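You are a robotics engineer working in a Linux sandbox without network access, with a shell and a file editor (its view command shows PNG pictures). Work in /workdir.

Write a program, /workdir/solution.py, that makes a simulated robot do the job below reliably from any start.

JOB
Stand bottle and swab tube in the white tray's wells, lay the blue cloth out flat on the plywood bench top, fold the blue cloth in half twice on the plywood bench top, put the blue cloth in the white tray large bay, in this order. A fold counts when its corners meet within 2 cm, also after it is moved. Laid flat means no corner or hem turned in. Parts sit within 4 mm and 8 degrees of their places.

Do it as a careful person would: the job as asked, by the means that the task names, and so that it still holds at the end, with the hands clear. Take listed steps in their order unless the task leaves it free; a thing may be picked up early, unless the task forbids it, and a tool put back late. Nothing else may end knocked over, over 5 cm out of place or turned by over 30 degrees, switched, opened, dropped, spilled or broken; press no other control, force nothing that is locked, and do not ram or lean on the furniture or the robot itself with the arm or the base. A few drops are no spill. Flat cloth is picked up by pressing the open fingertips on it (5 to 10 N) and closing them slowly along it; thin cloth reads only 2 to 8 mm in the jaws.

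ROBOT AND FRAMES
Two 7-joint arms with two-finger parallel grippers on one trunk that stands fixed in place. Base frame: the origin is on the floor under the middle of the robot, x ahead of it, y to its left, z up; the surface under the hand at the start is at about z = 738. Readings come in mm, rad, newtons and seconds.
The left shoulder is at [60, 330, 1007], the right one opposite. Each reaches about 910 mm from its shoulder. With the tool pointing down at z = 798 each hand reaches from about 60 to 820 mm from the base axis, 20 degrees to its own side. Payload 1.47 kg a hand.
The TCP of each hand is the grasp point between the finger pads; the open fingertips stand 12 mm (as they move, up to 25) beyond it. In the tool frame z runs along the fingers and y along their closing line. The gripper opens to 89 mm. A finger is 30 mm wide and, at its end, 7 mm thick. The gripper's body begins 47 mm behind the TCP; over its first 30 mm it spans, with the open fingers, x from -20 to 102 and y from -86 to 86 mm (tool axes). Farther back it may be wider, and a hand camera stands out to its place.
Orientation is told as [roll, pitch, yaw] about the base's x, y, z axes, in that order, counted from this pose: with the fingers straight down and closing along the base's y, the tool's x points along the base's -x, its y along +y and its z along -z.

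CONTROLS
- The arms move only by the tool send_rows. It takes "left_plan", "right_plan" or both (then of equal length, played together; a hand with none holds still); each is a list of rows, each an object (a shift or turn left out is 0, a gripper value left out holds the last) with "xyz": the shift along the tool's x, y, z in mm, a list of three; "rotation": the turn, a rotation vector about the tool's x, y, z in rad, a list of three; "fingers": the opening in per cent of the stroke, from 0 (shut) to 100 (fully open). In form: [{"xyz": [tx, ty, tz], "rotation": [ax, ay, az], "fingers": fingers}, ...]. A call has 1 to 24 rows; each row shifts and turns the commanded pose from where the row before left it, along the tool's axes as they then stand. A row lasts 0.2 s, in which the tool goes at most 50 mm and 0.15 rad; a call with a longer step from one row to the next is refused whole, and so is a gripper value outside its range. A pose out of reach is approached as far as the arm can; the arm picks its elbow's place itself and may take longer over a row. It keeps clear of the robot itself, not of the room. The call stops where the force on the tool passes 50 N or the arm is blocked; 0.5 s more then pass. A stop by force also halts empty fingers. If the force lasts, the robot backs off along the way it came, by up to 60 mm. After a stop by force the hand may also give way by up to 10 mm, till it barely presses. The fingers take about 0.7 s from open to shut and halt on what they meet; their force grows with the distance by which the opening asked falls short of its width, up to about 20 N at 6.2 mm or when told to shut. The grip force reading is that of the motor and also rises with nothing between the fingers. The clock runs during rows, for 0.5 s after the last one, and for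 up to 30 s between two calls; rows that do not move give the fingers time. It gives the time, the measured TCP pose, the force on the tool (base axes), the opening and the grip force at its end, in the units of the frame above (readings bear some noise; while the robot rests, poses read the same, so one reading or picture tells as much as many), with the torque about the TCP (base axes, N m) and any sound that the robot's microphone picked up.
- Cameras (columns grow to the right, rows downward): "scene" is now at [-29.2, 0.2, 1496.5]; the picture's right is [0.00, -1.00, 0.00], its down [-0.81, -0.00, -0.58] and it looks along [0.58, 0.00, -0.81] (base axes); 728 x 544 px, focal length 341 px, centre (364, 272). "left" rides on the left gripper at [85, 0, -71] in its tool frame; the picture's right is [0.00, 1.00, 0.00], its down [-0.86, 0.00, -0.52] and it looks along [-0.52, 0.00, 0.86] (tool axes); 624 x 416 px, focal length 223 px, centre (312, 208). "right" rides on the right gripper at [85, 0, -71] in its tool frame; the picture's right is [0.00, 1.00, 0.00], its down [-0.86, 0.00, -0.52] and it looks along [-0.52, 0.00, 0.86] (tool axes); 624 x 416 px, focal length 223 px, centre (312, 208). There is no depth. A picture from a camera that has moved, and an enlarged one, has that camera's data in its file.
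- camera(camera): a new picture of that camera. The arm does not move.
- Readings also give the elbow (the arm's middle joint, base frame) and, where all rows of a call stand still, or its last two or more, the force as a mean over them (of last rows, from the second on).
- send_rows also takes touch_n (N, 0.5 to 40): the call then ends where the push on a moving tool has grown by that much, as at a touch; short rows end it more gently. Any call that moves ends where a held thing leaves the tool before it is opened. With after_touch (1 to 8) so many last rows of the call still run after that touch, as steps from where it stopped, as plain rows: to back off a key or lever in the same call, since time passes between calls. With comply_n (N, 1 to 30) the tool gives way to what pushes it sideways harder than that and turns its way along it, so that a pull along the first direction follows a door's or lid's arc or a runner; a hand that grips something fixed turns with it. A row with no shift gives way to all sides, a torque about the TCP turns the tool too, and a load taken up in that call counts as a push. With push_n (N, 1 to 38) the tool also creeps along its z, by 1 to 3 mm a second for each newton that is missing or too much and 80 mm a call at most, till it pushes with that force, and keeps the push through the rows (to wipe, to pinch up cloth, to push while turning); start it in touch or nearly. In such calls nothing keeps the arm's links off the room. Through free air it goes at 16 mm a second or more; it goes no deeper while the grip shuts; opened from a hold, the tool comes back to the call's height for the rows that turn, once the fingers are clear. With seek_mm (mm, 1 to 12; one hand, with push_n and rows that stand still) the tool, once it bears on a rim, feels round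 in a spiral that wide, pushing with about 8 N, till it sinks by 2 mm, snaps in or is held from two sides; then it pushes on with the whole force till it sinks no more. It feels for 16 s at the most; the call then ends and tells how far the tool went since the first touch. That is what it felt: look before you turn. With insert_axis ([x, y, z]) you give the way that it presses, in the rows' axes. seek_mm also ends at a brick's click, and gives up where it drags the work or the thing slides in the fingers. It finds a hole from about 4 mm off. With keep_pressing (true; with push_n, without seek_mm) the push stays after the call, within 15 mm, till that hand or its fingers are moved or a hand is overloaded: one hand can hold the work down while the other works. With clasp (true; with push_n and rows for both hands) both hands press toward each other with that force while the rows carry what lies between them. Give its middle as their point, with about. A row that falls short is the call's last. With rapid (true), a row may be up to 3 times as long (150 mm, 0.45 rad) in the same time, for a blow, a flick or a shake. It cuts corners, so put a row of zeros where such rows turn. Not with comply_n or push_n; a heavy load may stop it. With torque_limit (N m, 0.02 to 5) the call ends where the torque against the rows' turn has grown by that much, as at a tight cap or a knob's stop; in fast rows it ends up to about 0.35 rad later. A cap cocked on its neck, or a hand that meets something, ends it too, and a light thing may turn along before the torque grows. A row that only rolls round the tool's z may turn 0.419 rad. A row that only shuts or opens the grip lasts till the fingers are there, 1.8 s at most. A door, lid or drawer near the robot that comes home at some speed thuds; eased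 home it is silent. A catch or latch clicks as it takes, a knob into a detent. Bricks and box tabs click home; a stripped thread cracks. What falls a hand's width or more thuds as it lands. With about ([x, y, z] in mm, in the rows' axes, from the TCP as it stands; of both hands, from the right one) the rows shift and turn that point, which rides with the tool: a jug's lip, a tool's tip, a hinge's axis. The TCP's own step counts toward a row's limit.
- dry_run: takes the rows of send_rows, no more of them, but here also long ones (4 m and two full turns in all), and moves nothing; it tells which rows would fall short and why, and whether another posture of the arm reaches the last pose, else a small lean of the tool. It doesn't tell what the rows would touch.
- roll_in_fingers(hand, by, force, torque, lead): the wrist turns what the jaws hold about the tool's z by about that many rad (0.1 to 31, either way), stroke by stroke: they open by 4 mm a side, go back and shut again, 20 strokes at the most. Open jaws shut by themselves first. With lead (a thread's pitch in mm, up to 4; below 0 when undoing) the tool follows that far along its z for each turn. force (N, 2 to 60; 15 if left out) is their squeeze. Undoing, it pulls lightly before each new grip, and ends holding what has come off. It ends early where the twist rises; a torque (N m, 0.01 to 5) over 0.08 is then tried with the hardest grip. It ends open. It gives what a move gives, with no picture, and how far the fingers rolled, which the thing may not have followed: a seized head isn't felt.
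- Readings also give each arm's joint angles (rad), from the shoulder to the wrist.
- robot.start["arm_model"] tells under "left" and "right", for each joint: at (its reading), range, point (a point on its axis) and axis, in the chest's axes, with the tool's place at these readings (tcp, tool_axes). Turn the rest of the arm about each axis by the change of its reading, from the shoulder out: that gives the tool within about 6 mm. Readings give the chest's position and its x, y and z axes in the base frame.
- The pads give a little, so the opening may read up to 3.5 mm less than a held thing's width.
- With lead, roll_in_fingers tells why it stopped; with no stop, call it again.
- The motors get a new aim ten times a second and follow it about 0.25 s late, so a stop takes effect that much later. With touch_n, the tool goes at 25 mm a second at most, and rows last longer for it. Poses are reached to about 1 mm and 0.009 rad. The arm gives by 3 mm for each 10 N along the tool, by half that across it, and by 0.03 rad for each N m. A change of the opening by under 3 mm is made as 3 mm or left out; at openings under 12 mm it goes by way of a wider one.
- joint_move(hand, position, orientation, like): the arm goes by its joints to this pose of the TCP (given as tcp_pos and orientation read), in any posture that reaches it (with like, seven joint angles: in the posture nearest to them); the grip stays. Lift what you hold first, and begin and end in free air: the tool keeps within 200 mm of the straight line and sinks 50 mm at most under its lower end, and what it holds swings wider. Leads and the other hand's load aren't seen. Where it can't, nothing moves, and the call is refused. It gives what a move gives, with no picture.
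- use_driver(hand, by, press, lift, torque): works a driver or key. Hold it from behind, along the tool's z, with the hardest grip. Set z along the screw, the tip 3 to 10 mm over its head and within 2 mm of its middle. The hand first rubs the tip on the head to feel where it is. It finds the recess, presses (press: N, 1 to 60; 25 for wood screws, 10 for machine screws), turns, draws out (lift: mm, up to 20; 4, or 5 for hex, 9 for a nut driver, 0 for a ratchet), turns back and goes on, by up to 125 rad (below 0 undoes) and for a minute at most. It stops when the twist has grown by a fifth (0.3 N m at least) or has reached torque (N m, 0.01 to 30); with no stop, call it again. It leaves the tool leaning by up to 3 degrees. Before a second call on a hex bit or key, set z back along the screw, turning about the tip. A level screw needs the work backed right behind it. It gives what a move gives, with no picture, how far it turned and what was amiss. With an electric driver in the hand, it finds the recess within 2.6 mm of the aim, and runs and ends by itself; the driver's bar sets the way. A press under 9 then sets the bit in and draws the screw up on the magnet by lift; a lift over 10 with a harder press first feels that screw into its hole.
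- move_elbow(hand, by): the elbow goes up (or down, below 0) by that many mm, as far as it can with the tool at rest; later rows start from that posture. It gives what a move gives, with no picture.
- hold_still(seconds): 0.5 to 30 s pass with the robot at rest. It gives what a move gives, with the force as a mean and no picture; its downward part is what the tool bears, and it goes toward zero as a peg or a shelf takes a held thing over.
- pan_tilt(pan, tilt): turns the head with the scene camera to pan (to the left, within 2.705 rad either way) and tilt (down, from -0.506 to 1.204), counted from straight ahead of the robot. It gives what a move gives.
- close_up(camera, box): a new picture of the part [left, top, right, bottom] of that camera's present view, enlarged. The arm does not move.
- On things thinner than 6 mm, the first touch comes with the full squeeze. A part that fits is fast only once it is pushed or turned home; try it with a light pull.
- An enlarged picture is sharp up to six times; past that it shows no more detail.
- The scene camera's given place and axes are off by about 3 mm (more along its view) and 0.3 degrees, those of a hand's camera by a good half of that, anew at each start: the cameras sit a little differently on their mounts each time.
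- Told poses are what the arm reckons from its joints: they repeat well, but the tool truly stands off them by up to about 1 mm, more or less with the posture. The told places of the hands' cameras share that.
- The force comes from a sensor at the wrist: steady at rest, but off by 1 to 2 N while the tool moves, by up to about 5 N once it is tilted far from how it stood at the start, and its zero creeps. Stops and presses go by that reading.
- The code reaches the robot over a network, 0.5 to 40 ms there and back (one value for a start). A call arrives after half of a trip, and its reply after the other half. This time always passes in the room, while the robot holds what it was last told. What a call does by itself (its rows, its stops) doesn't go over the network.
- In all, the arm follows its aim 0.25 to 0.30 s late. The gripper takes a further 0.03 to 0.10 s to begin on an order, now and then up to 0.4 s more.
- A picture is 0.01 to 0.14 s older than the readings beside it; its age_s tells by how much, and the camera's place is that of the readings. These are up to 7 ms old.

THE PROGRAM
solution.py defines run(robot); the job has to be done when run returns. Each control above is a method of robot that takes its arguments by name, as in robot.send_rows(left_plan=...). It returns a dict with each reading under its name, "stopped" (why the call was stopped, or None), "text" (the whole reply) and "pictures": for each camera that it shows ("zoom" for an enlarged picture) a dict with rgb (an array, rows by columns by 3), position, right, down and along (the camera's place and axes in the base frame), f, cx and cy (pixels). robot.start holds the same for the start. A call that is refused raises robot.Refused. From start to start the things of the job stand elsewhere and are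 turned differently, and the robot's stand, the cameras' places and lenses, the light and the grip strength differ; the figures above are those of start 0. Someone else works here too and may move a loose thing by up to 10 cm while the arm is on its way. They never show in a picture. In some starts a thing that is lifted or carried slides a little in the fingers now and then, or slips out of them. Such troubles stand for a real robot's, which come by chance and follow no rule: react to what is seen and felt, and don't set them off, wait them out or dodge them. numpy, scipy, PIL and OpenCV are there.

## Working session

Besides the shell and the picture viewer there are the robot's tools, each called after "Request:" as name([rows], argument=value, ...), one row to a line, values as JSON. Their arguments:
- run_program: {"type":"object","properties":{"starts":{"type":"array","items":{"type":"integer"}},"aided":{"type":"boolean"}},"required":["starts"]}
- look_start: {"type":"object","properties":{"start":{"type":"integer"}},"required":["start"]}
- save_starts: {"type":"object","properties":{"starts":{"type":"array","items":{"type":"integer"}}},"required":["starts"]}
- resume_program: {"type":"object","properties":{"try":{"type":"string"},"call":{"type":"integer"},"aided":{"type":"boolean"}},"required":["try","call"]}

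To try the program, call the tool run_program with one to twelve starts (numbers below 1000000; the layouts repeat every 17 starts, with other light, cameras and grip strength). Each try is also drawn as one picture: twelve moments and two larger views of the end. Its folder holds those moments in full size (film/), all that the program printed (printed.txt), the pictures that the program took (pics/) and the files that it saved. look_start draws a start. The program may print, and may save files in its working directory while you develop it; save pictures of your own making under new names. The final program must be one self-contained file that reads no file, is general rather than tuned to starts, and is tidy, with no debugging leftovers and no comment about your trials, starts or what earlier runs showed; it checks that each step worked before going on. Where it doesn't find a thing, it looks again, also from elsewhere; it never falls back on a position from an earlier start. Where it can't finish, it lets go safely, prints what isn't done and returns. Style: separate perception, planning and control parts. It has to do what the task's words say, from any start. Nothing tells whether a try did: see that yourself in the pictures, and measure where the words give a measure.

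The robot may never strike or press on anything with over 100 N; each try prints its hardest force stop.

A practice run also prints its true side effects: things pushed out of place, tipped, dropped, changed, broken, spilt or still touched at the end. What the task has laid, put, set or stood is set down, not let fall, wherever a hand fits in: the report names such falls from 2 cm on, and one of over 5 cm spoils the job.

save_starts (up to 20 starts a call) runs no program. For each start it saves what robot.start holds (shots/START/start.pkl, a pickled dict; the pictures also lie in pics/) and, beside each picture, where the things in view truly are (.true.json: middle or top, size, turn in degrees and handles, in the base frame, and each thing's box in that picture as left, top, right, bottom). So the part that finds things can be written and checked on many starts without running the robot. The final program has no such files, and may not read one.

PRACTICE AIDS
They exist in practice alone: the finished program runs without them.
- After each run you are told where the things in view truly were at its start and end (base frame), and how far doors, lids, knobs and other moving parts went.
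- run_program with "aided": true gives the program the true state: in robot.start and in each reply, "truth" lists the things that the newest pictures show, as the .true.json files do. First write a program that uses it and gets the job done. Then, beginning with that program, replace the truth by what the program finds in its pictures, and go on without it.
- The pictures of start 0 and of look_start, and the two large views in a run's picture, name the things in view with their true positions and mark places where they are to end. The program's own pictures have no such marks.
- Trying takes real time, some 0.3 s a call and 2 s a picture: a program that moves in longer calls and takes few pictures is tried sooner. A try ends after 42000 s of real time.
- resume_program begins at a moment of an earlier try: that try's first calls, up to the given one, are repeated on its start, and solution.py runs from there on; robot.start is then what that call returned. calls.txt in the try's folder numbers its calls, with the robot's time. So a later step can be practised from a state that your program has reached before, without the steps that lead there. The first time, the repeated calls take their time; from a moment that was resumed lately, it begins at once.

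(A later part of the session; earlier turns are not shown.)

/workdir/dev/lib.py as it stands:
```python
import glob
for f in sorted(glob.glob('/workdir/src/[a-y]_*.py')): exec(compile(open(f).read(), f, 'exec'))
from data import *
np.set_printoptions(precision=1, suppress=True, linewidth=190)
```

Request:
run_program(starts=[0,1,2,3,5,8,9,10,13,14,15,16], aided=true)

```text
start 0: the program ran to its end; ended at 569 s after 297 calls; force stops 0; side effects: none; picture: runs/019_start0/film.png
truly, at the start (base frame, mm): orange cleaner bottle middle [381.0, -198.0, 757.0], turned -98.0 degrees; green swab tube middle [392.0, -288.0, 751.0], turned -100.0 degrees; blue cloth middle [565.0, -233.0, 760.0], its own corners [[686.0, -295.0, 739.0], [641.0, -213.0, 739.0], [492.0, -171.0, 742.0], [517.0, -290.0, 759.0]], 27% lying open; plywood bench top top [669.0, 214.0, 738.0], turned -89.0 degrees; white tray large bay top [434.0, 308.0, 742.0], turned -89.0 degrees; white cleaning tray middle [471.0, 309.0, 753.0], turned -89.0 degrees
truly, at the end (base frame, mm): orange cleaner bottle middle [583.0, 364.0, 803.0], turned -74.0 degrees; green swab tube middle [585.0, 256.0, 783.0], turned 82.0 degrees; blue cloth middle [475.0, 57.0, 747.0], its own corners [[328.0, -52.0, 739.0], [581.0, 7.0, 753.0], [611.0, 74.0, 741.0], [353.0, 123.0, 748.0]], 48% lying open; plywood bench top top [669.0, 214.0, 738.0], turned -89.0 degrees; white tray large bay top [435.0, 308.0, 742.0], turned -89.0 degrees; white cleaning tray middle [472.0, 309.0, 753.0], turned -89.0 degrees
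{'opening': 48, 'force': 7}
[ 102.2   90] The swab tube slipped.
[ 206.3  171] items [True, True]
0.27 c [ 221.3  215] missed [0.3]
0.29 b 0.38 b 0.41 a 0.27 a 0.37 a 0.39 a 0.43 a 0.42 a 0.5 c [ 562.8 1051] missed [0.0]
[ 569.0 1060] end 0.48

start 1: the program ran to its end; ended at 548 s after 270 calls; force stops 0; side effects: none; picture: runs/019_start1/film.png
truly, at the start (base frame, mm): orange cleaner bottle middle [436.0, -287.0, 761.0], turned -100.0 degrees; green swab tube middle [441.0, -367.0, 756.0], turned -106.0 degrees; blue cloth middle [597.0, -334.0, 764.0], its own corners [[709.0, -410.0, 744.0], [674.0, -322.0, 744.0], [532.0, -265.0, 745.0], [542.0, -390.0, 755.0]], 26% lying open; plywood bench top top [752.0, 98.0, 743.0], turned -96.0 degrees; white tray large bay top [532.0, 220.0, 747.0], turned -96.0 degrees; white cleaning tray middle [568.0, 216.0, 757.0], turned -96.0 degrees
truly, at the end (base frame, mm): orange cleaner bottle middle [681.0, 256.0, 805.0], turned -54.0 degrees; green swab tube middle [671.0, 152.0, 786.0], turned -94.0 degrees; blue cloth middle [540.0, -115.0, 746.0], its own corners [[724.0, 35.0, 744.0], [414.0, 33.0, 744.0], [362.0, -258.0, 744.0], [633.0, -242.0, 748.0]], 89% lying open; plywood bench top top [752.0, 98.0, 743.0], turned -96.0 degrees; white tray large bay top [532.0, 220.0, 747.0], turned -96.0 degrees; white cleaning tray middle [568.0, 216.0, 757.0], turned -96.0 degrees
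{'opening': 64, 'force': 7}
[ 134.8  119] items [True, True]
0.26 b 0.32 b 0.48 c 0.61 c 0.33 a 0.29 a 0.38 c [ 405.9  817] missed [0.0, 3.6]
0.33 c 0.82 as 0.77 a [ 547.6 1110] end 0.89

start 2: the program ran to its end; ended at 550 s after 293 calls; force stops 0; side effects: none; picture: runs/019_start2/film.png
truly, at the start (base frame, mm): orange cleaner bottle middle [427.0, -161.0, 760.0], turned -85.0 degrees; green swab tube middle [424.0, -218.0, 754.0], turned -91.0 degrees; blue cloth middle [579.0, -156.0, 762.0], its own corners [[704.0, -212.0, 742.0], [654.0, -131.0, 742.0], [504.0, -99.0, 742.0], [529.0, -219.0, 753.0]], 28% lying open; plywood bench top top [659.0, 296.0, 742.0], turned -86.0 degrees; white tray large bay top [421.0, 378.0, 745.0], turned -86.0 degrees; white cleaning tray middle [457.0, 381.0, 756.0], turned -86.0 degrees
truly, at the end (base frame, mm): orange cleaner bottle middle [561.0, 440.0, 804.0], turned -53.0 degrees; green swab tube middle [569.0, 336.0, 785.0], turned -69.0 degrees; blue cloth middle [457.0, 10.0, 744.0], its own corners [[341.0, -151.0, 742.0], [322.0, 169.0, 747.0], [589.0, 175.0, 742.0], [618.0, -149.0, 742.0]], 85% lying open; plywood bench top top [659.0, 296.0, 742.0], turned -86.0 degrees; white tray large bay top [421.0, 378.0, 745.0], turned -86.0 degrees; white cleaning tray middle [457.0, 381.0, 756.0], turned -86.0 degrees
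{'opening': 78, 'force': 7}
[  29.3   27] uncover
[ 154.2  166] items [True, True]
0.28 c 0.35 a 0.51 a 0.82 a 0.88 b 0.73 a 0.81 cs 0.77 as 0.81 as 0.8 bs [ 550.0 1140] end 0.85

start 3: the program ran to its end; ended at 574 s after 311 calls; force stops 0; side effects: none; picture: runs/019_start3/film.png
truly, at the start (base frame, mm): orange cleaner bottle middle [358.0, -181.0, 756.0], turned -83.0 degrees; green swab tube middle [299.0, -245.0, 751.0], turned -83.0 degrees; blue cloth middle [484.0, -222.0, 760.0], its own corners [[600.0, -291.0, 738.0], [561.0, -205.0, 738.0], [417.0, -152.0, 738.0], [430.0, -278.0, 743.0]], 26% lying open; plywood bench top top [625.0, 218.0, 738.0], turned -93.0 degrees; white tray large bay top [399.0, 332.0, 742.0], turned -93.0 degrees; white cleaning tray middle [436.0, 329.0, 752.0], turned -93.0 degrees
truly, at the end (base frame, mm): orange cleaner bottle middle [550.0, 376.0, 802.0], turned -104.0 degrees; green swab tube middle [544.0, 269.0, 782.0], turned -61.0 degrees; blue cloth middle [457.0, 14.0, 742.0], its own corners [[617.0, -151.0, 743.0], [598.0, 121.0, 738.0], [340.0, 158.0, 738.0], [314.0, -135.0, 738.0]], 82% lying open; plywood bench top top [625.0, 218.0, 738.0], turned -93.0 degrees; white tray large bay top [399.0, 332.0, 742.0], turned -93.0 degrees; white cleaning tray middle [436.0, 329.0, 752.0], turned -93.0 degrees; test monitor middle [596.0, -682.0, 834.0], turned -93.0 degrees
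{'opening': 64, 'force': 4}
[  29.0   27] uncover
[ 155.6  189] items [True, True]
0.25 c 0.45 a 0.64 a 0.77 a 0.89 cs 0.93 bs 0.89 bs 0.94 b 0.9 as 0.86 as [ 574.3 1128] end 0.82

start 5: the program ran to its end; ended at 551 s after 288 calls; force stops 0; side effects: none; picture: runs/019_start5/film.png
truly, at the start (base frame, mm): orange cleaner bottle middle [419.0, -183.0, 762.0], turned -96.0 degrees; green swab tube middle [418.0, -252.0, 756.0], turned -100.0 degrees; blue cloth middle [567.0, -228.0, 765.0], its own corners [[683.0, -296.0, 745.0], [643.0, -211.0, 745.0], [497.0, -161.0, 748.0], [517.0, -281.0, 765.0]], 26% lying open; plywood bench top top [694.0, 213.0, 744.0], turned -92.0 degrees; white tray large bay top [467.0, 321.0, 748.0], turned -92.0 degrees; white cleaning tray middle [503.0, 319.0, 758.0], turned -92.0 degrees; test monitor middle [691.0, -687.0, 840.0], turned -92.0 degrees
truly, at the end (base frame, mm): orange cleaner bottle middle [608.0, 365.0, 806.0], turned -78.0 degrees; green swab tube middle [601.0, 264.0, 787.0], turned -64.0 degrees; blue cloth middle [490.0, -12.0, 746.0], its own corners [[341.0, 153.0, 745.0], [631.0, 130.0, 745.0], [645.0, -178.0, 755.0], [334.0, -159.0, 745.0]], 94% lying open; plywood bench top top [694.0, 213.0, 744.0], turned -92.0 degrees; white tray large bay top [463.0, 324.0, 748.0], turned -94.0 degrees; white cleaning tray middle [498.0, 321.0, 758.0], turned -94.0 degrees
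{'opening': 48, 'force': 7}
[ 153.8  142] items [True, True]
0.27 c 0.41 c 0.45 a 0.75 cs 0.85 bs 0.89 as 0.96 bs 0.91 bs 0.97 a 0.94 cs [ 550.8 1067] end 0.94

start 8: the program ran to its end; ended at 563 s after 292 calls; force stops 0; side effects: none; picture: runs/019_start8/film.png
truly, at the start (base frame, mm): orange cleaner bottle middle [425.0, -215.0, 756.0], turned -84.0 degrees; green swab tube middle [396.0, -309.0, 751.0], turned -80.0 degrees; blue cloth middle [583.0, -224.0, 759.0], its own corners [[711.0, -269.0, 738.0], [655.0, -192.0, 738.0], [505.0, -176.0, 738.0], [541.0, -291.0, 747.0]], 27% lying open; plywood bench top top [624.0, 234.0, 738.0], turned -81.0 degrees; white tray large bay top [379.0, 295.0, 742.0], turned -81.0 degrees; white cleaning tray middle [415.0, 301.0, 752.0], turned -81.0 degrees
truly, at the end (base frame, mm): orange cleaner bottle middle [520.0, 372.0, 802.0], turned -35.0 degrees; green swab tube middle [537.0, 266.0, 783.0], turned -17.0 degrees; blue cloth middle [449.0, -23.0, 740.0], its own corners [[602.0, 152.0, 738.0], [279.0, 110.0, 738.0], [290.0, -168.0, 742.0], [622.0, -178.0, 738.0]], 92% lying open; plywood bench top top [624.0, 234.0, 738.0], turned -81.0 degrees; white tray large bay top [380.0, 295.0, 742.0], turned -81.0 degrees; white cleaning tray middle [417.0, 301.0, 752.0], turned -81.0 degrees
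{'opening': 64, 'force': 7}
[ 138.2  122] items [True, True]
0.27 c 0.36 a 0.38 a 0.51 c 0.78 a 0.9 a 0.89 as 0.9 bs 0.91 as 0.93 as [ 563.2 1175] end 0.92

start 9: the program ran to its end; ended at 525 s after 280 calls; force stops 1, the hardest at 59 N; side effects: none; picture: runs/019_start9/film.png
truly, at the start (base frame, mm): orange cleaner bottle middle [377.0, -159.0, 764.0], turned -95.0 degrees; green swab tube middle [368.0, -230.0, 758.0], turned -112.0 degrees; blue cloth middle [539.0, -197.0, 766.0], its own corners [[655.0, -269.0, 746.0], [617.0, -182.0, 746.0], [471.0, -121.0, 750.0], [481.0, -253.0, 752.0]], 28% lying open; plywood bench top top [683.0, 240.0, 745.0], turned -94.0 degrees; white tray large bay top [458.0, 355.0, 749.0], turned -94.0 degrees; white cleaning tray middle [495.0, 353.0, 760.0], turned -94.0 degrees
truly, at the end (base frame, mm): orange cleaner bottle middle [609.0, 398.0, 809.0], turned -77.0 degrees; green swab tube middle [602.0, 293.0, 790.0], turned -78.0 degrees; blue cloth middle [509.0, -43.0, 751.0], its own corners [[316.0, -114.0, 755.0], [590.0, -155.0, 746.0], [706.0, 61.0, 746.0], [387.0, 135.0, 746.0]], 72% lying open; plywood bench top top [683.0, 240.0, 745.0], turned -94.0 degrees; white tray large bay top [458.0, 355.0, 749.0], turned -94.0 degrees; white cleaning tray middle [495.0, 353.0, 760.0], turned -94.0 degrees; test monitor middle [649.0, -659.0, 842.0], turned -94.0 degrees
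{'opening': 78, 'force': 7}
[ 132.8  114] items [True, True]
0.28 b 0.37 c 0.53 c 0.56 a 0.75 a 0.72 b 0.74 c 0.5 c 0.53 c 0.77 cs [ 524.5 1111] end 0.72

start 10: the program ran to its end; ended at 544 s after 290 calls; force stops 0; side effects: none; picture: runs/019_start10/film.png
truly, at the start (base frame, mm): orange cleaner bottle middle [450.0, -218.0, 759.0], turned -93.0 degrees; green swab tube middle [457.0, -297.0, 753.0], turned -68.0 degrees; blue cloth middle [591.0, -226.0, 763.0], its own corners [[718.0, -275.0, 742.0], [664.0, -198.0, 742.0], [514.0, -174.0, 742.0], [546.0, -292.0, 750.0]], 27% lying open; plywood bench top top [648.0, 229.0, 741.0], turned -83.0 degrees; white tray large bay top [406.0, 299.0, 745.0], turned -83.0 degrees; white cleaning tray middle [442.0, 304.0, 755.0], turned -83.0 degrees; test monitor middle [787.0, -660.0, 838.0], turned -83.0 degrees
truly, at the end (base frame, mm): orange cleaner bottle middle [544.0, 368.0, 804.0], turned -111.0 degrees; green swab tube middle [556.0, 264.0, 785.0], turned -87.0 degrees; blue cloth middle [432.0, -35.0, 745.0], its own corners [[595.0, -180.0, 753.0], [560.0, 121.0, 742.0], [333.0, 123.0, 743.0], [351.0, -192.0, 742.0]], 78% lying open; plywood bench top top [648.0, 229.0, 741.0], turned -83.0 degrees; white tray large bay top [406.0, 299.0, 745.0], turned -83.0 degrees; white cleaning tray middle [442.0, 304.0, 755.0], turned -83.0 degrees
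{'opening': 64, 'force': 4}
[  28.6   26] uncover
[ 155.7  185] items [True, True]
0.25 c 0.41 c 0.4 a 0.66 a 0.85 cs 0.78 cs 0.77 a 0.88 a 0.84 a 0.75 b [ 543.9 1155] end 0.78

start 13: the program ran to its end; ended at 545 s after 287 calls; force stops 0; side effects: none; picture: runs/019_start13/film.png
truly, at the start (base frame, mm): orange cleaner bottle middle [476.0, -141.0, 756.0], turned -92.0 degrees; green swab tube middle [454.0, -210.0, 750.0], turned -75.0 degrees; blue cloth middle [639.0, -135.0, 757.0], its own corners [[770.0, -172.0, 738.0], [710.0, -98.0, 738.0], [558.0, -88.0, 738.0], [600.0, -204.0, 744.0]], 28% lying open; plywood bench top top [658.0, 326.0, 737.0], turned -78.0 degrees; white tray large bay top [410.0, 375.0, 741.0], turned -78.0 degrees; white cleaning tray middle [447.0, 383.0, 752.0], turned -78.0 degrees
truly, at the end (base frame, mm): orange cleaner bottle middle [549.0, 460.0, 803.0], turned -59.0 degrees; green swab tube middle [571.0, 353.0, 783.0], turned -71.0 degrees; blue cloth middle [474.0, -2.0, 740.0], its own corners [[612.0, 168.0, 738.0], [334.0, 89.0, 738.0], [344.0, -187.0, 731.0], [662.0, -126.0, 744.0]], 90% lying open; plywood bench top top [658.0, 326.0, 737.0], turned -78.0 degrees; white tray large bay top [411.0, 375.0, 741.0], turned -78.0 degrees; white cleaning tray middle [447.0, 383.0, 752.0], turned -78.0 degrees
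{'opening': 48, 'force': 7}
[ 134.4  117] items [True, True]
0.28 c 0.41 c 0.51 c 0.61 c 0.86 as 0.92 cs 0.9 c 0.92 cs 0.94 c 0.91 cs [ 545.0 1049] end 0.9

start 14: the program ran to its end; ended at 529 s after 274 calls; force stops 0; side effects: none; picture: runs/019_start14/film.png
truly, at the start (base frame, mm): orange cleaner bottle middle [352.0, -143.0, 749.0], turned -85.0 degrees; green swab tube middle [388.0, -241.0, 743.0], turned -87.0 degrees; blue cloth middle [559.0, -216.0, 752.0], its own corners [[680.0, -276.0, 731.0], [634.0, -194.0, 731.0], [485.0, -154.0, 734.0], [512.0, -273.0, 751.0]], 27% lying open; plywood bench top top [656.0, 233.0, 730.0], turned -88.0 degrees; white tray large bay top [420.0, 324.0, 734.0], turned -88.0 degrees; white cleaning tray middle [457.0, 326.0, 745.0], turned -88.0 degrees
truly, at the end (base frame, mm): orange cleaner bottle middle [562.0, 383.0, 795.0], turned -77.0 degrees; green swab tube middle [566.0, 273.0, 776.0], turned -16.0 degrees; blue cloth middle [462.0, 21.0, 734.0], its own corners [[299.0, 161.0, 731.0], [318.0, -130.0, 741.0], [631.0, -125.0, 736.0], [589.0, 169.0, 740.0]], 88% lying open; plywood bench top top [656.0, 233.0, 730.0], turned -88.0 degrees; white tray large bay top [413.0, 324.0, 734.0], turned -89.0 degrees; white cleaning tray middle [451.0, 325.0, 745.0], turned -89.0 degrees
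{'opening': 64, 'force': 7}
[ 151.2  136] items [True, True]
0.27 a 0.59 c 0.29 b 0.47 b 0.38 a 0.37 c 0.45 b 0.6 c 0.5 b 0.75 bs [ 528.4 1148] end 0.88

start 15: the program ran to its end; ended at 523 s after 270 calls; force stops 3, the hardest at 62 N; side effects: none; picture: runs/019_start15/film.png
truly, at the start (base frame, mm): orange cleaner bottle middle [358.0, -112.0, 751.0], turned -103.0 degrees; green swab tube middle [355.0, -205.0, 745.0], turned -83.0 degrees; blue cloth middle [518.0, -154.0, 753.0], its own corners [[633.0, -227.0, 733.0], [596.0, -140.0, 733.0], [452.0, -79.0, 737.0], [460.0, -209.0, 740.0]], 28% lying open; plywood bench top top [666.0, 281.0, 732.0], turned -94.0 degrees; white tray large bay top [442.0, 399.0, 736.0], turned -94.0 degrees; white cleaning tray middle [480.0, 396.0, 747.0], turned -94.0 degrees
truly, at the end (base frame, mm): orange cleaner bottle middle [596.0, 440.0, 797.0], turned -70.0 degrees; green swab tube middle [589.0, 332.0, 778.0], turned -69.0 degrees; blue cloth middle [408.0, 37.0, 739.0], its own corners [[550.0, 161.0, 733.0], [486.0, -80.0, 734.0], [323.0, -142.0, 733.0], [379.0, 70.0, 733.0]], 56% lying open; plywood bench top top [666.0, 281.0, 732.0], turned -94.0 degrees; white tray large bay top [442.0, 399.0, 736.0], turned -94.0 degrees; white cleaning tray middle [480.0, 396.0, 747.0], turned -94.0 degrees; test monitor middle [623.0, -618.0, 829.0], turned -94.0 degrees
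{'opening': 78, 'force': 7}
[ 135.0  117] items [True, True]
0.28 c 0.39 c 0.44 c 0.39 c 0.41 a 0.34 b 0.4 a 0.52 a 0.81 bs 0.74 b [ 522.9 1006] end 0.56

start 16: the program ran to its end; ended at 562 s after 290 calls; force stops 0; side effects: none; picture: runs/019_start16/film.png
truly, at the start (base frame, mm): orange cleaner bottle middle [400.0, -189.0, 758.0], turned -94.0 degrees; green swab tube middle [409.0, -248.0, 753.0], turned -84.0 degrees; blue cloth middle [558.0, -215.0, 761.0], its own corners [[684.0, -268.0, 741.0], [632.0, -189.0, 741.0], [481.0, -158.0, 743.0], [514.0, -277.0, 757.0]], 27% lying open; plywood bench top top [631.0, 238.0, 740.0], turned -85.0 degrees; white tray large bay top [391.0, 316.0, 744.0], turned -85.0 degrees; white cleaning tray middle [427.0, 320.0, 754.0], turned -85.0 degrees
truly, at the end (base frame, mm): orange cleaner bottle middle [534.0, 382.0, 803.0], turned -15.0 degrees; green swab tube middle [542.0, 276.0, 784.0], turned -30.0 degrees; blue cloth middle [428.0, 19.0, 744.0], its own corners [[561.0, 192.0, 741.0], [264.0, 122.0, 741.0], [316.0, -133.0, 741.0], [594.0, -97.0, 741.0]], 80% lying open; plywood bench top top [631.0, 238.0, 740.0], turned -85.0 degrees; white tray large bay top [391.0, 316.0, 744.0], turned -85.0 degrees; white cleaning tray middle [428.0, 319.0, 754.0], turned -85.0 degrees
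{'opening': 64, 'force': 4}
[ 137.1  128] items [True, True]
0.28 b 0.41 b 0.39 c 0.34 b 0.67 c 0.83 as 0.91 as 0.94 b 0.86 as 0.86 c [ 561.9 1178] end 0.8
```

```bash
cd /workdir; python dev/seq.py 019 230 5:3-11 13:3-11 8:3-11 3:3-11 2:3-11; cp tmp/a.png tmp/b.png; python dev/view.py 6 310 $(ls runs/019_start5/snap*_p*.pkl | tail -12) $(ls runs/019_start8/snap*_p*.pkl | tail -6) $(ls runs/019_start2/snap*_p*.pkl | tail -6)
```

```text
(no output)
```

View /workdir/tmp/b.png

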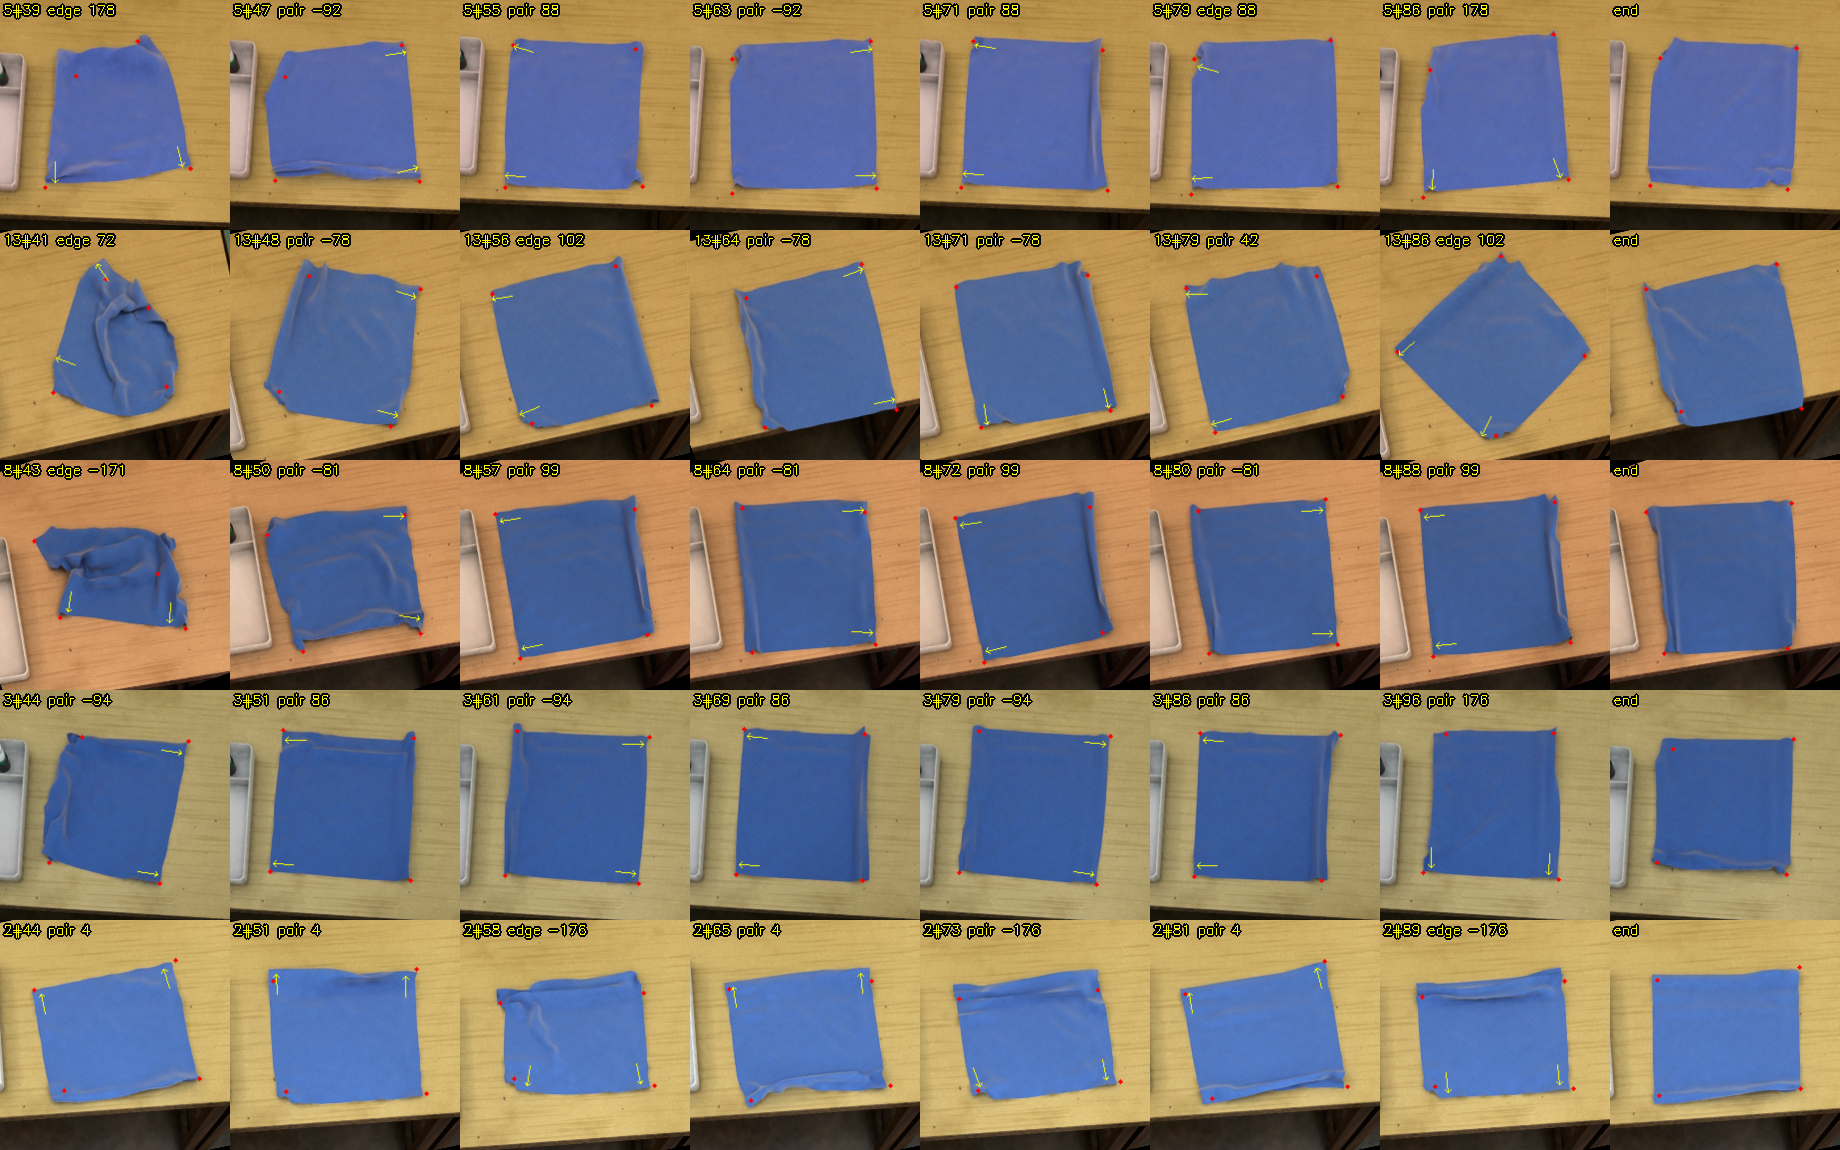

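View /workdir/tmp/a.png

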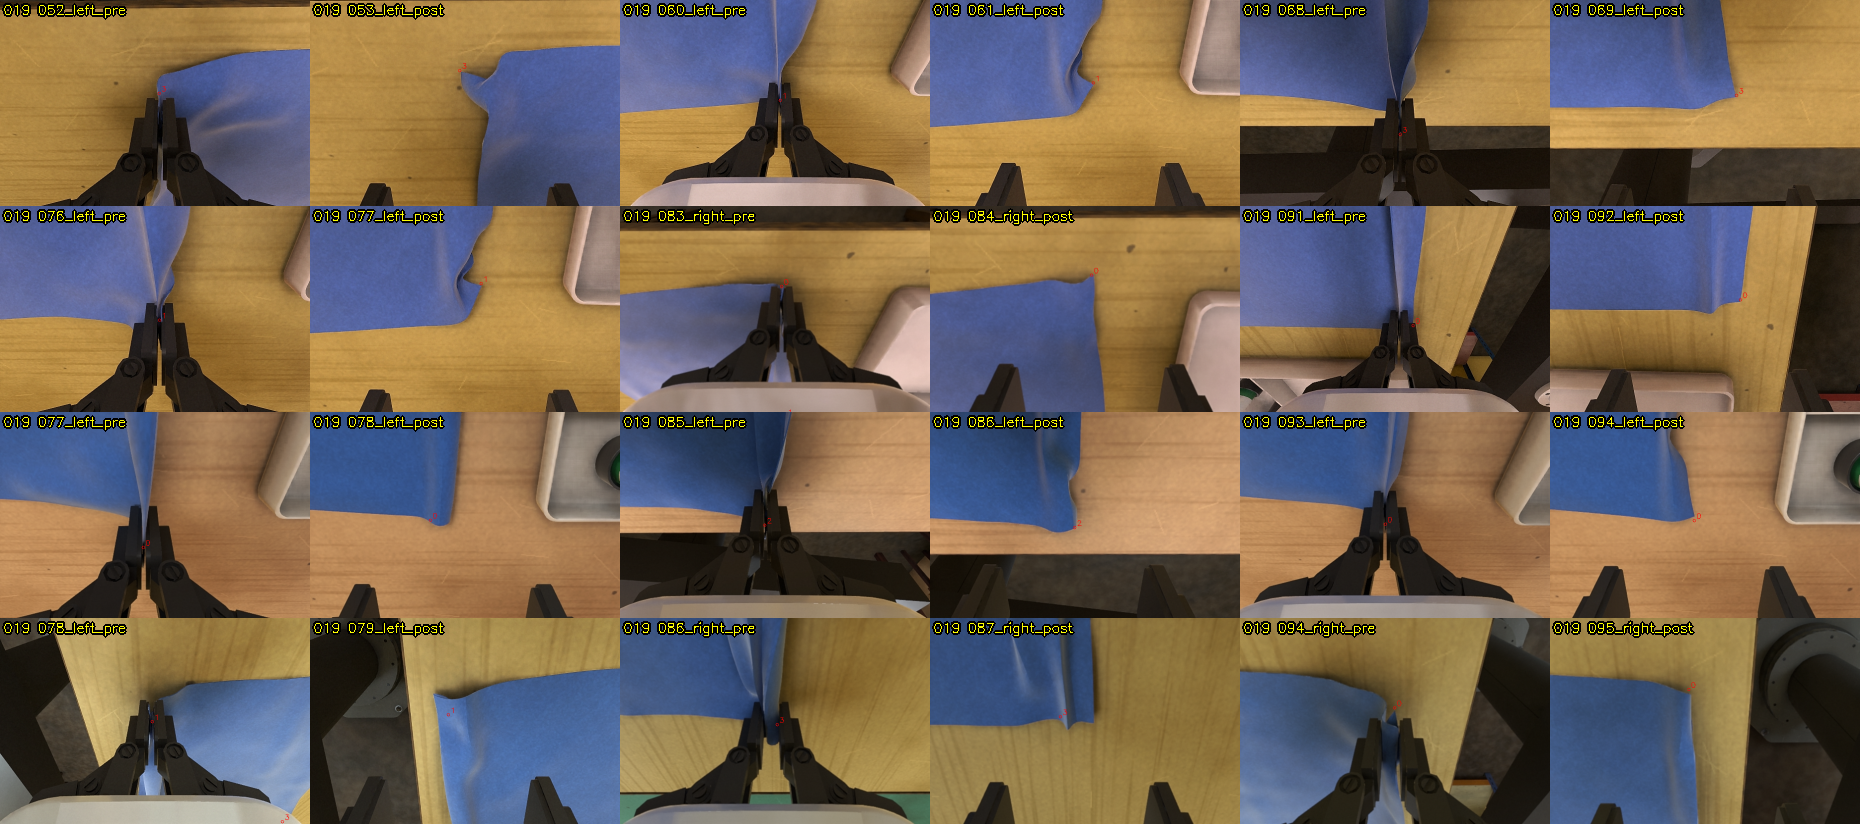

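```bash
cd /workdir && ls && wc -l src/*.py && cat src/a_geometry.py src/c_see_cloth.py
```

```text
__pycache__
dev
pics
runs
shots
solution.py
src
start0
tmp
  112 src/a_geometry.py
  421 src/b_perception.py
   95 src/c_see_cloth.py
  101 src/d_arm.py
   81 src/e_plan_items.py
  191 src/f_plan_cloth.py
  158 src/g_control.py
  287 src/h_job_items.py
  142 src/i_job_cloth.py
   64 src/z_dev.py
 1652 total
"""Stands a bottle and a swab tube in a tray's wells, then spreads, folds and stows a cloth.

Parts: geometry, perception, planning, control, and the job that strings them together.
Lengths are in mm, angles in rad, places in the robot's base frame.
"""
import itertools
from collections import namedtuple

import cv2
import numpy as np
from scipy.ndimage import gaussian_filter1d, maximum_filter1d
from scipy.optimize import minimize
from scipy.spatial.transform import Rotation

# ======================================================================================
# Geometry
# ======================================================================================

UP = np.array([0.0, 0.0, 1.0])
AHEAD = np.array([1.0, 0.0, 0.0])
SIDE = {'left': 1, 'right': -1}
TOOL_AT_ZERO = np.diag([-1.0, 1.0, -1.0])
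STROKE = 89.0
FINGER_HALF_WIDTH = 15.0

Pose = namedtuple('Pose', 'p R')


class Failure(Exception):
    """A step that cannot be done."""


class Slip(Exception):
    """A carried thing has left its hold."""


def norm(v):
    return float(np.linalg.norm(v))


def unit(v):
    return np.asarray(v, float) / max(norm(v), 1e-9)


def level(v):
    """The horizontal unit vector along v."""
    return unit([v[0], v[1], 0.0])


def left_of(v):
    return np.array([-v[1], v[0], 0.0])


def heading(angle):
    return np.array([np.cos(angle), np.sin(angle), 0.0])


def bearing(v):
    return float(np.arctan2(v[1], v[0]))


def wrap(angle):
    return (angle + np.pi) % (2 * np.pi) - np.pi


def at_height(p, z):
    return np.array([p[0], p[1], z], float)


def apart(a, b):
    """The horizontal distance between two points."""
    return float(np.hypot(a[0] - b[0], a[1] - b[1]))


def turn(vector):
    return cv2.Rodrigues(np.asarray(vector, float))[0]


def turn_vector(R):
    return Rotation.from_matrix(R).as_rotvec()


def tool_axes(along, camera_side):
    """Tool axes with the fingers pointing `along` and the camera toward `camera_side`."""
    z = unit(along)
    x = unit(camera_side - z * (camera_side @ z))
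    return np.column_stack([x, np.cross(z, x), z])


def shifted(pose, shift):
    return Pose(pose.p + shift, pose.R)


def between(a, b, count):
    """`count` evenly spaced poses from after a up to b."""
    vector = turn_vector(a.R.T @ b.R)
    return [Pose(a.p + (b.p - a.p) * s, a.R @ turn(vector * s)) for s in np.arange(1, count + 1) / count]


def steps_between(a, b, step, angle):
    return max(1, int(np.ceil(max(norm(b.p - a.p) / step, norm(turn_vector(a.R.T @ b.R)) / angle))))


def fingertip(opening):
    """How far the fingertips stand beyond the TCP at an opening."""
    return float(np.interp(opening, [0, 20, 40, 62, 89], [25.3, 26.0, 24.7, 21.2, 12.8]))


def finger_depth(R, opening):
    """How far the lowest edge of the fingers lies under the TCP."""
    return -R[2, 2] * fingertip(opening) + FINGER_HALF_WIDTH * abs(R[2, 0])



CLOTH_SIDE = 332.0
OUTLINE_STEP = 2.0

# A corner of the cloth's outline. Its two edges (counter-clockwise one first) are unit vectors
# away from it, with the lengths over which they run straight.
Corner = namedtuple('Corner', 'point index angle edges runs bluntness')


def fit_line(points):
    """A point on the best line through these points, and its direction from the first to the last."""
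    middle = points.mean(axis=0)
    direction = np.linalg.svd(points - middle, full_matrices=False)[2][0]
    return middle, direction * np.sign(direction @ (points[-1] - points[0]))


def crossing(first, second):
    """Where two level lines meet."""
    normal = left_of(second[1])
    slope = first[1] @ normal
    return first[0] + first[1] * ((second[0] - first[0]) @ normal) / (slope if abs(slope) > 1e-3 else 1e-3)


class Cloth:
    """The cloth's outline as seen from above, counter-clockwise in even steps, with its corners."""

    def __init__(self, points):
        points = gaussian_filter1d(points, 1.0, axis=0, mode='wrap')
        signed_area = cv2.contourArea(points[:, :2].astype(np.float32), True)
        loop = np.vstack([points, points[:1]])[::1 if signed_area > 0 else -1]
        walked = np.r_[0, np.cumsum(np.linalg.norm(np.diff(loop, axis=0), axis=1))]
        marks = np.arange(0, walked[-1], OUTLINE_STEP)
        self.outline = np.column_stack([np.interp(marks, walked, column) for column in loop.T])
        self.area = abs(signed_area)
        self.middle = self.outline.mean(axis=0)
        self.corners = self.find_corners()

    def stretch(self, index, start, end):
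        """The outline from `start` to `end` mm after one of its points."""
        count = int(abs(end - start) / OUTLINE_STEP) + 1
        return self.outline[np.round(index + np.linspace(start, end, count) / OUTLINE_STEP).astype(int) % len(self.outline)]

    def bends(self, arm):
        """How far the outline turns left at each point, measured over `arm` mm each way."""
        count = int(arm / OUTLINE_STEP)
        after = np.roll(self.outline, -count, axis=0) - self.outline
        before = np.roll(after, count, axis=0)
        return np.arctan2(np.cross(before, after)[:, 2], np.sum(before * after, axis=1))

    def find_corners(self):
        bends, kinks = self.bends(16), np.abs(self.bends(10)) > 0.36
        corners = []
        for index in np.flatnonzero((bends > 0.5) & (bends == maximum_filter1d(bends, 17, mode='wrap'))):
            runs, lines = [], []
            for way in (1, -1):
                steps = np.arange(8, 260)
                kinked = np.r_[kinks[(index + way * steps[:-1]) % len(kinks)], True]
                runs.append(steps[kinked.argmax()] * OUTLINE_STEP + 4)
                lines.append(fit_line(self.stretch(index, way * 7, way * np.clip(runs[-1] - 4, 22, 50))))
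            tip, point = crossing(*lines), self.outline[index]
            bluntness = np.linalg.norm(self.stretch(index, -10, 10) - tip, axis=1).min()
            angle = float(np.arccos(np.clip(lines[0][1] @ lines[1][1], -1, 1)))
            corners.append(Corner(tip if bluntness < 6 else point, index, angle, (lines[0][1], lines[1][1]), runs, bluntness))
        return corners


def find_cloth(view, level_z, allowed):
    """The largest patch of blue wherever allowed(point) holds; None if there is none."""
    plan = Plan((120, -700), (1000, 700), level_z, 1.25)
    mask = (view.sample(view.evidence('blue'), plan.points) > 0).astype(np.uint8)
    for outline in blobs(cv2.morphologyEx(mask, cv2.MORPH_OPEN, disc(3)), 5000):
        if allowed(plan.place(outline).mean(axis=0)):
            return Cloth(plan.place(outline))
    return None


def has_moved(view, cloth):
    """Whether blue shows outside the cloth's known outline; the hands may hide part of it."""
    plan = Plan(cloth.outline.min(axis=0) - 100, cloth.outline.max(axis=0) + 100, cloth.middle[2], 3.0)
    outside = cv2.dilate(plan.fill(cloth.outline), disc(5)) == 0
    return np.sum(outside & (view.sample(view.evidence('blue'), plan.points) > 0.8)) * plan.cell ** 2 > 500


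def cloth_shift(view, cloth, point):
    """How far the cloth round a point lies from where its known outline has it; None if it is not there."""
    search, half = 24, 62
    wide = Plan(point - half - search, point + half + search, cloth.middle[2], 1.0)
    seen = view.sample(view.evidence('blue'), wide.points)
    expected = 2 * wide.fill(cloth.outline).astype(np.float32) - 1
    inner = seen[search:-search, search:-search]
    agreement = cv2.matchTemplate(expected, inner, cv2.TM_CCORR)[::-1, ::-1] / max(np.abs(inner).sum(), 3000)
    shifts = Plan((-search, -search), (search, search), 0, 1.0).points
    best = np.unravel_index(np.argmax(agreement - 0.0012 * np.linalg.norm(shifts, axis=2)), agreement.shape)
    return shifts[best] if agreement[best] > 0.8 and np.abs(shifts[best]).max() < search else None
```

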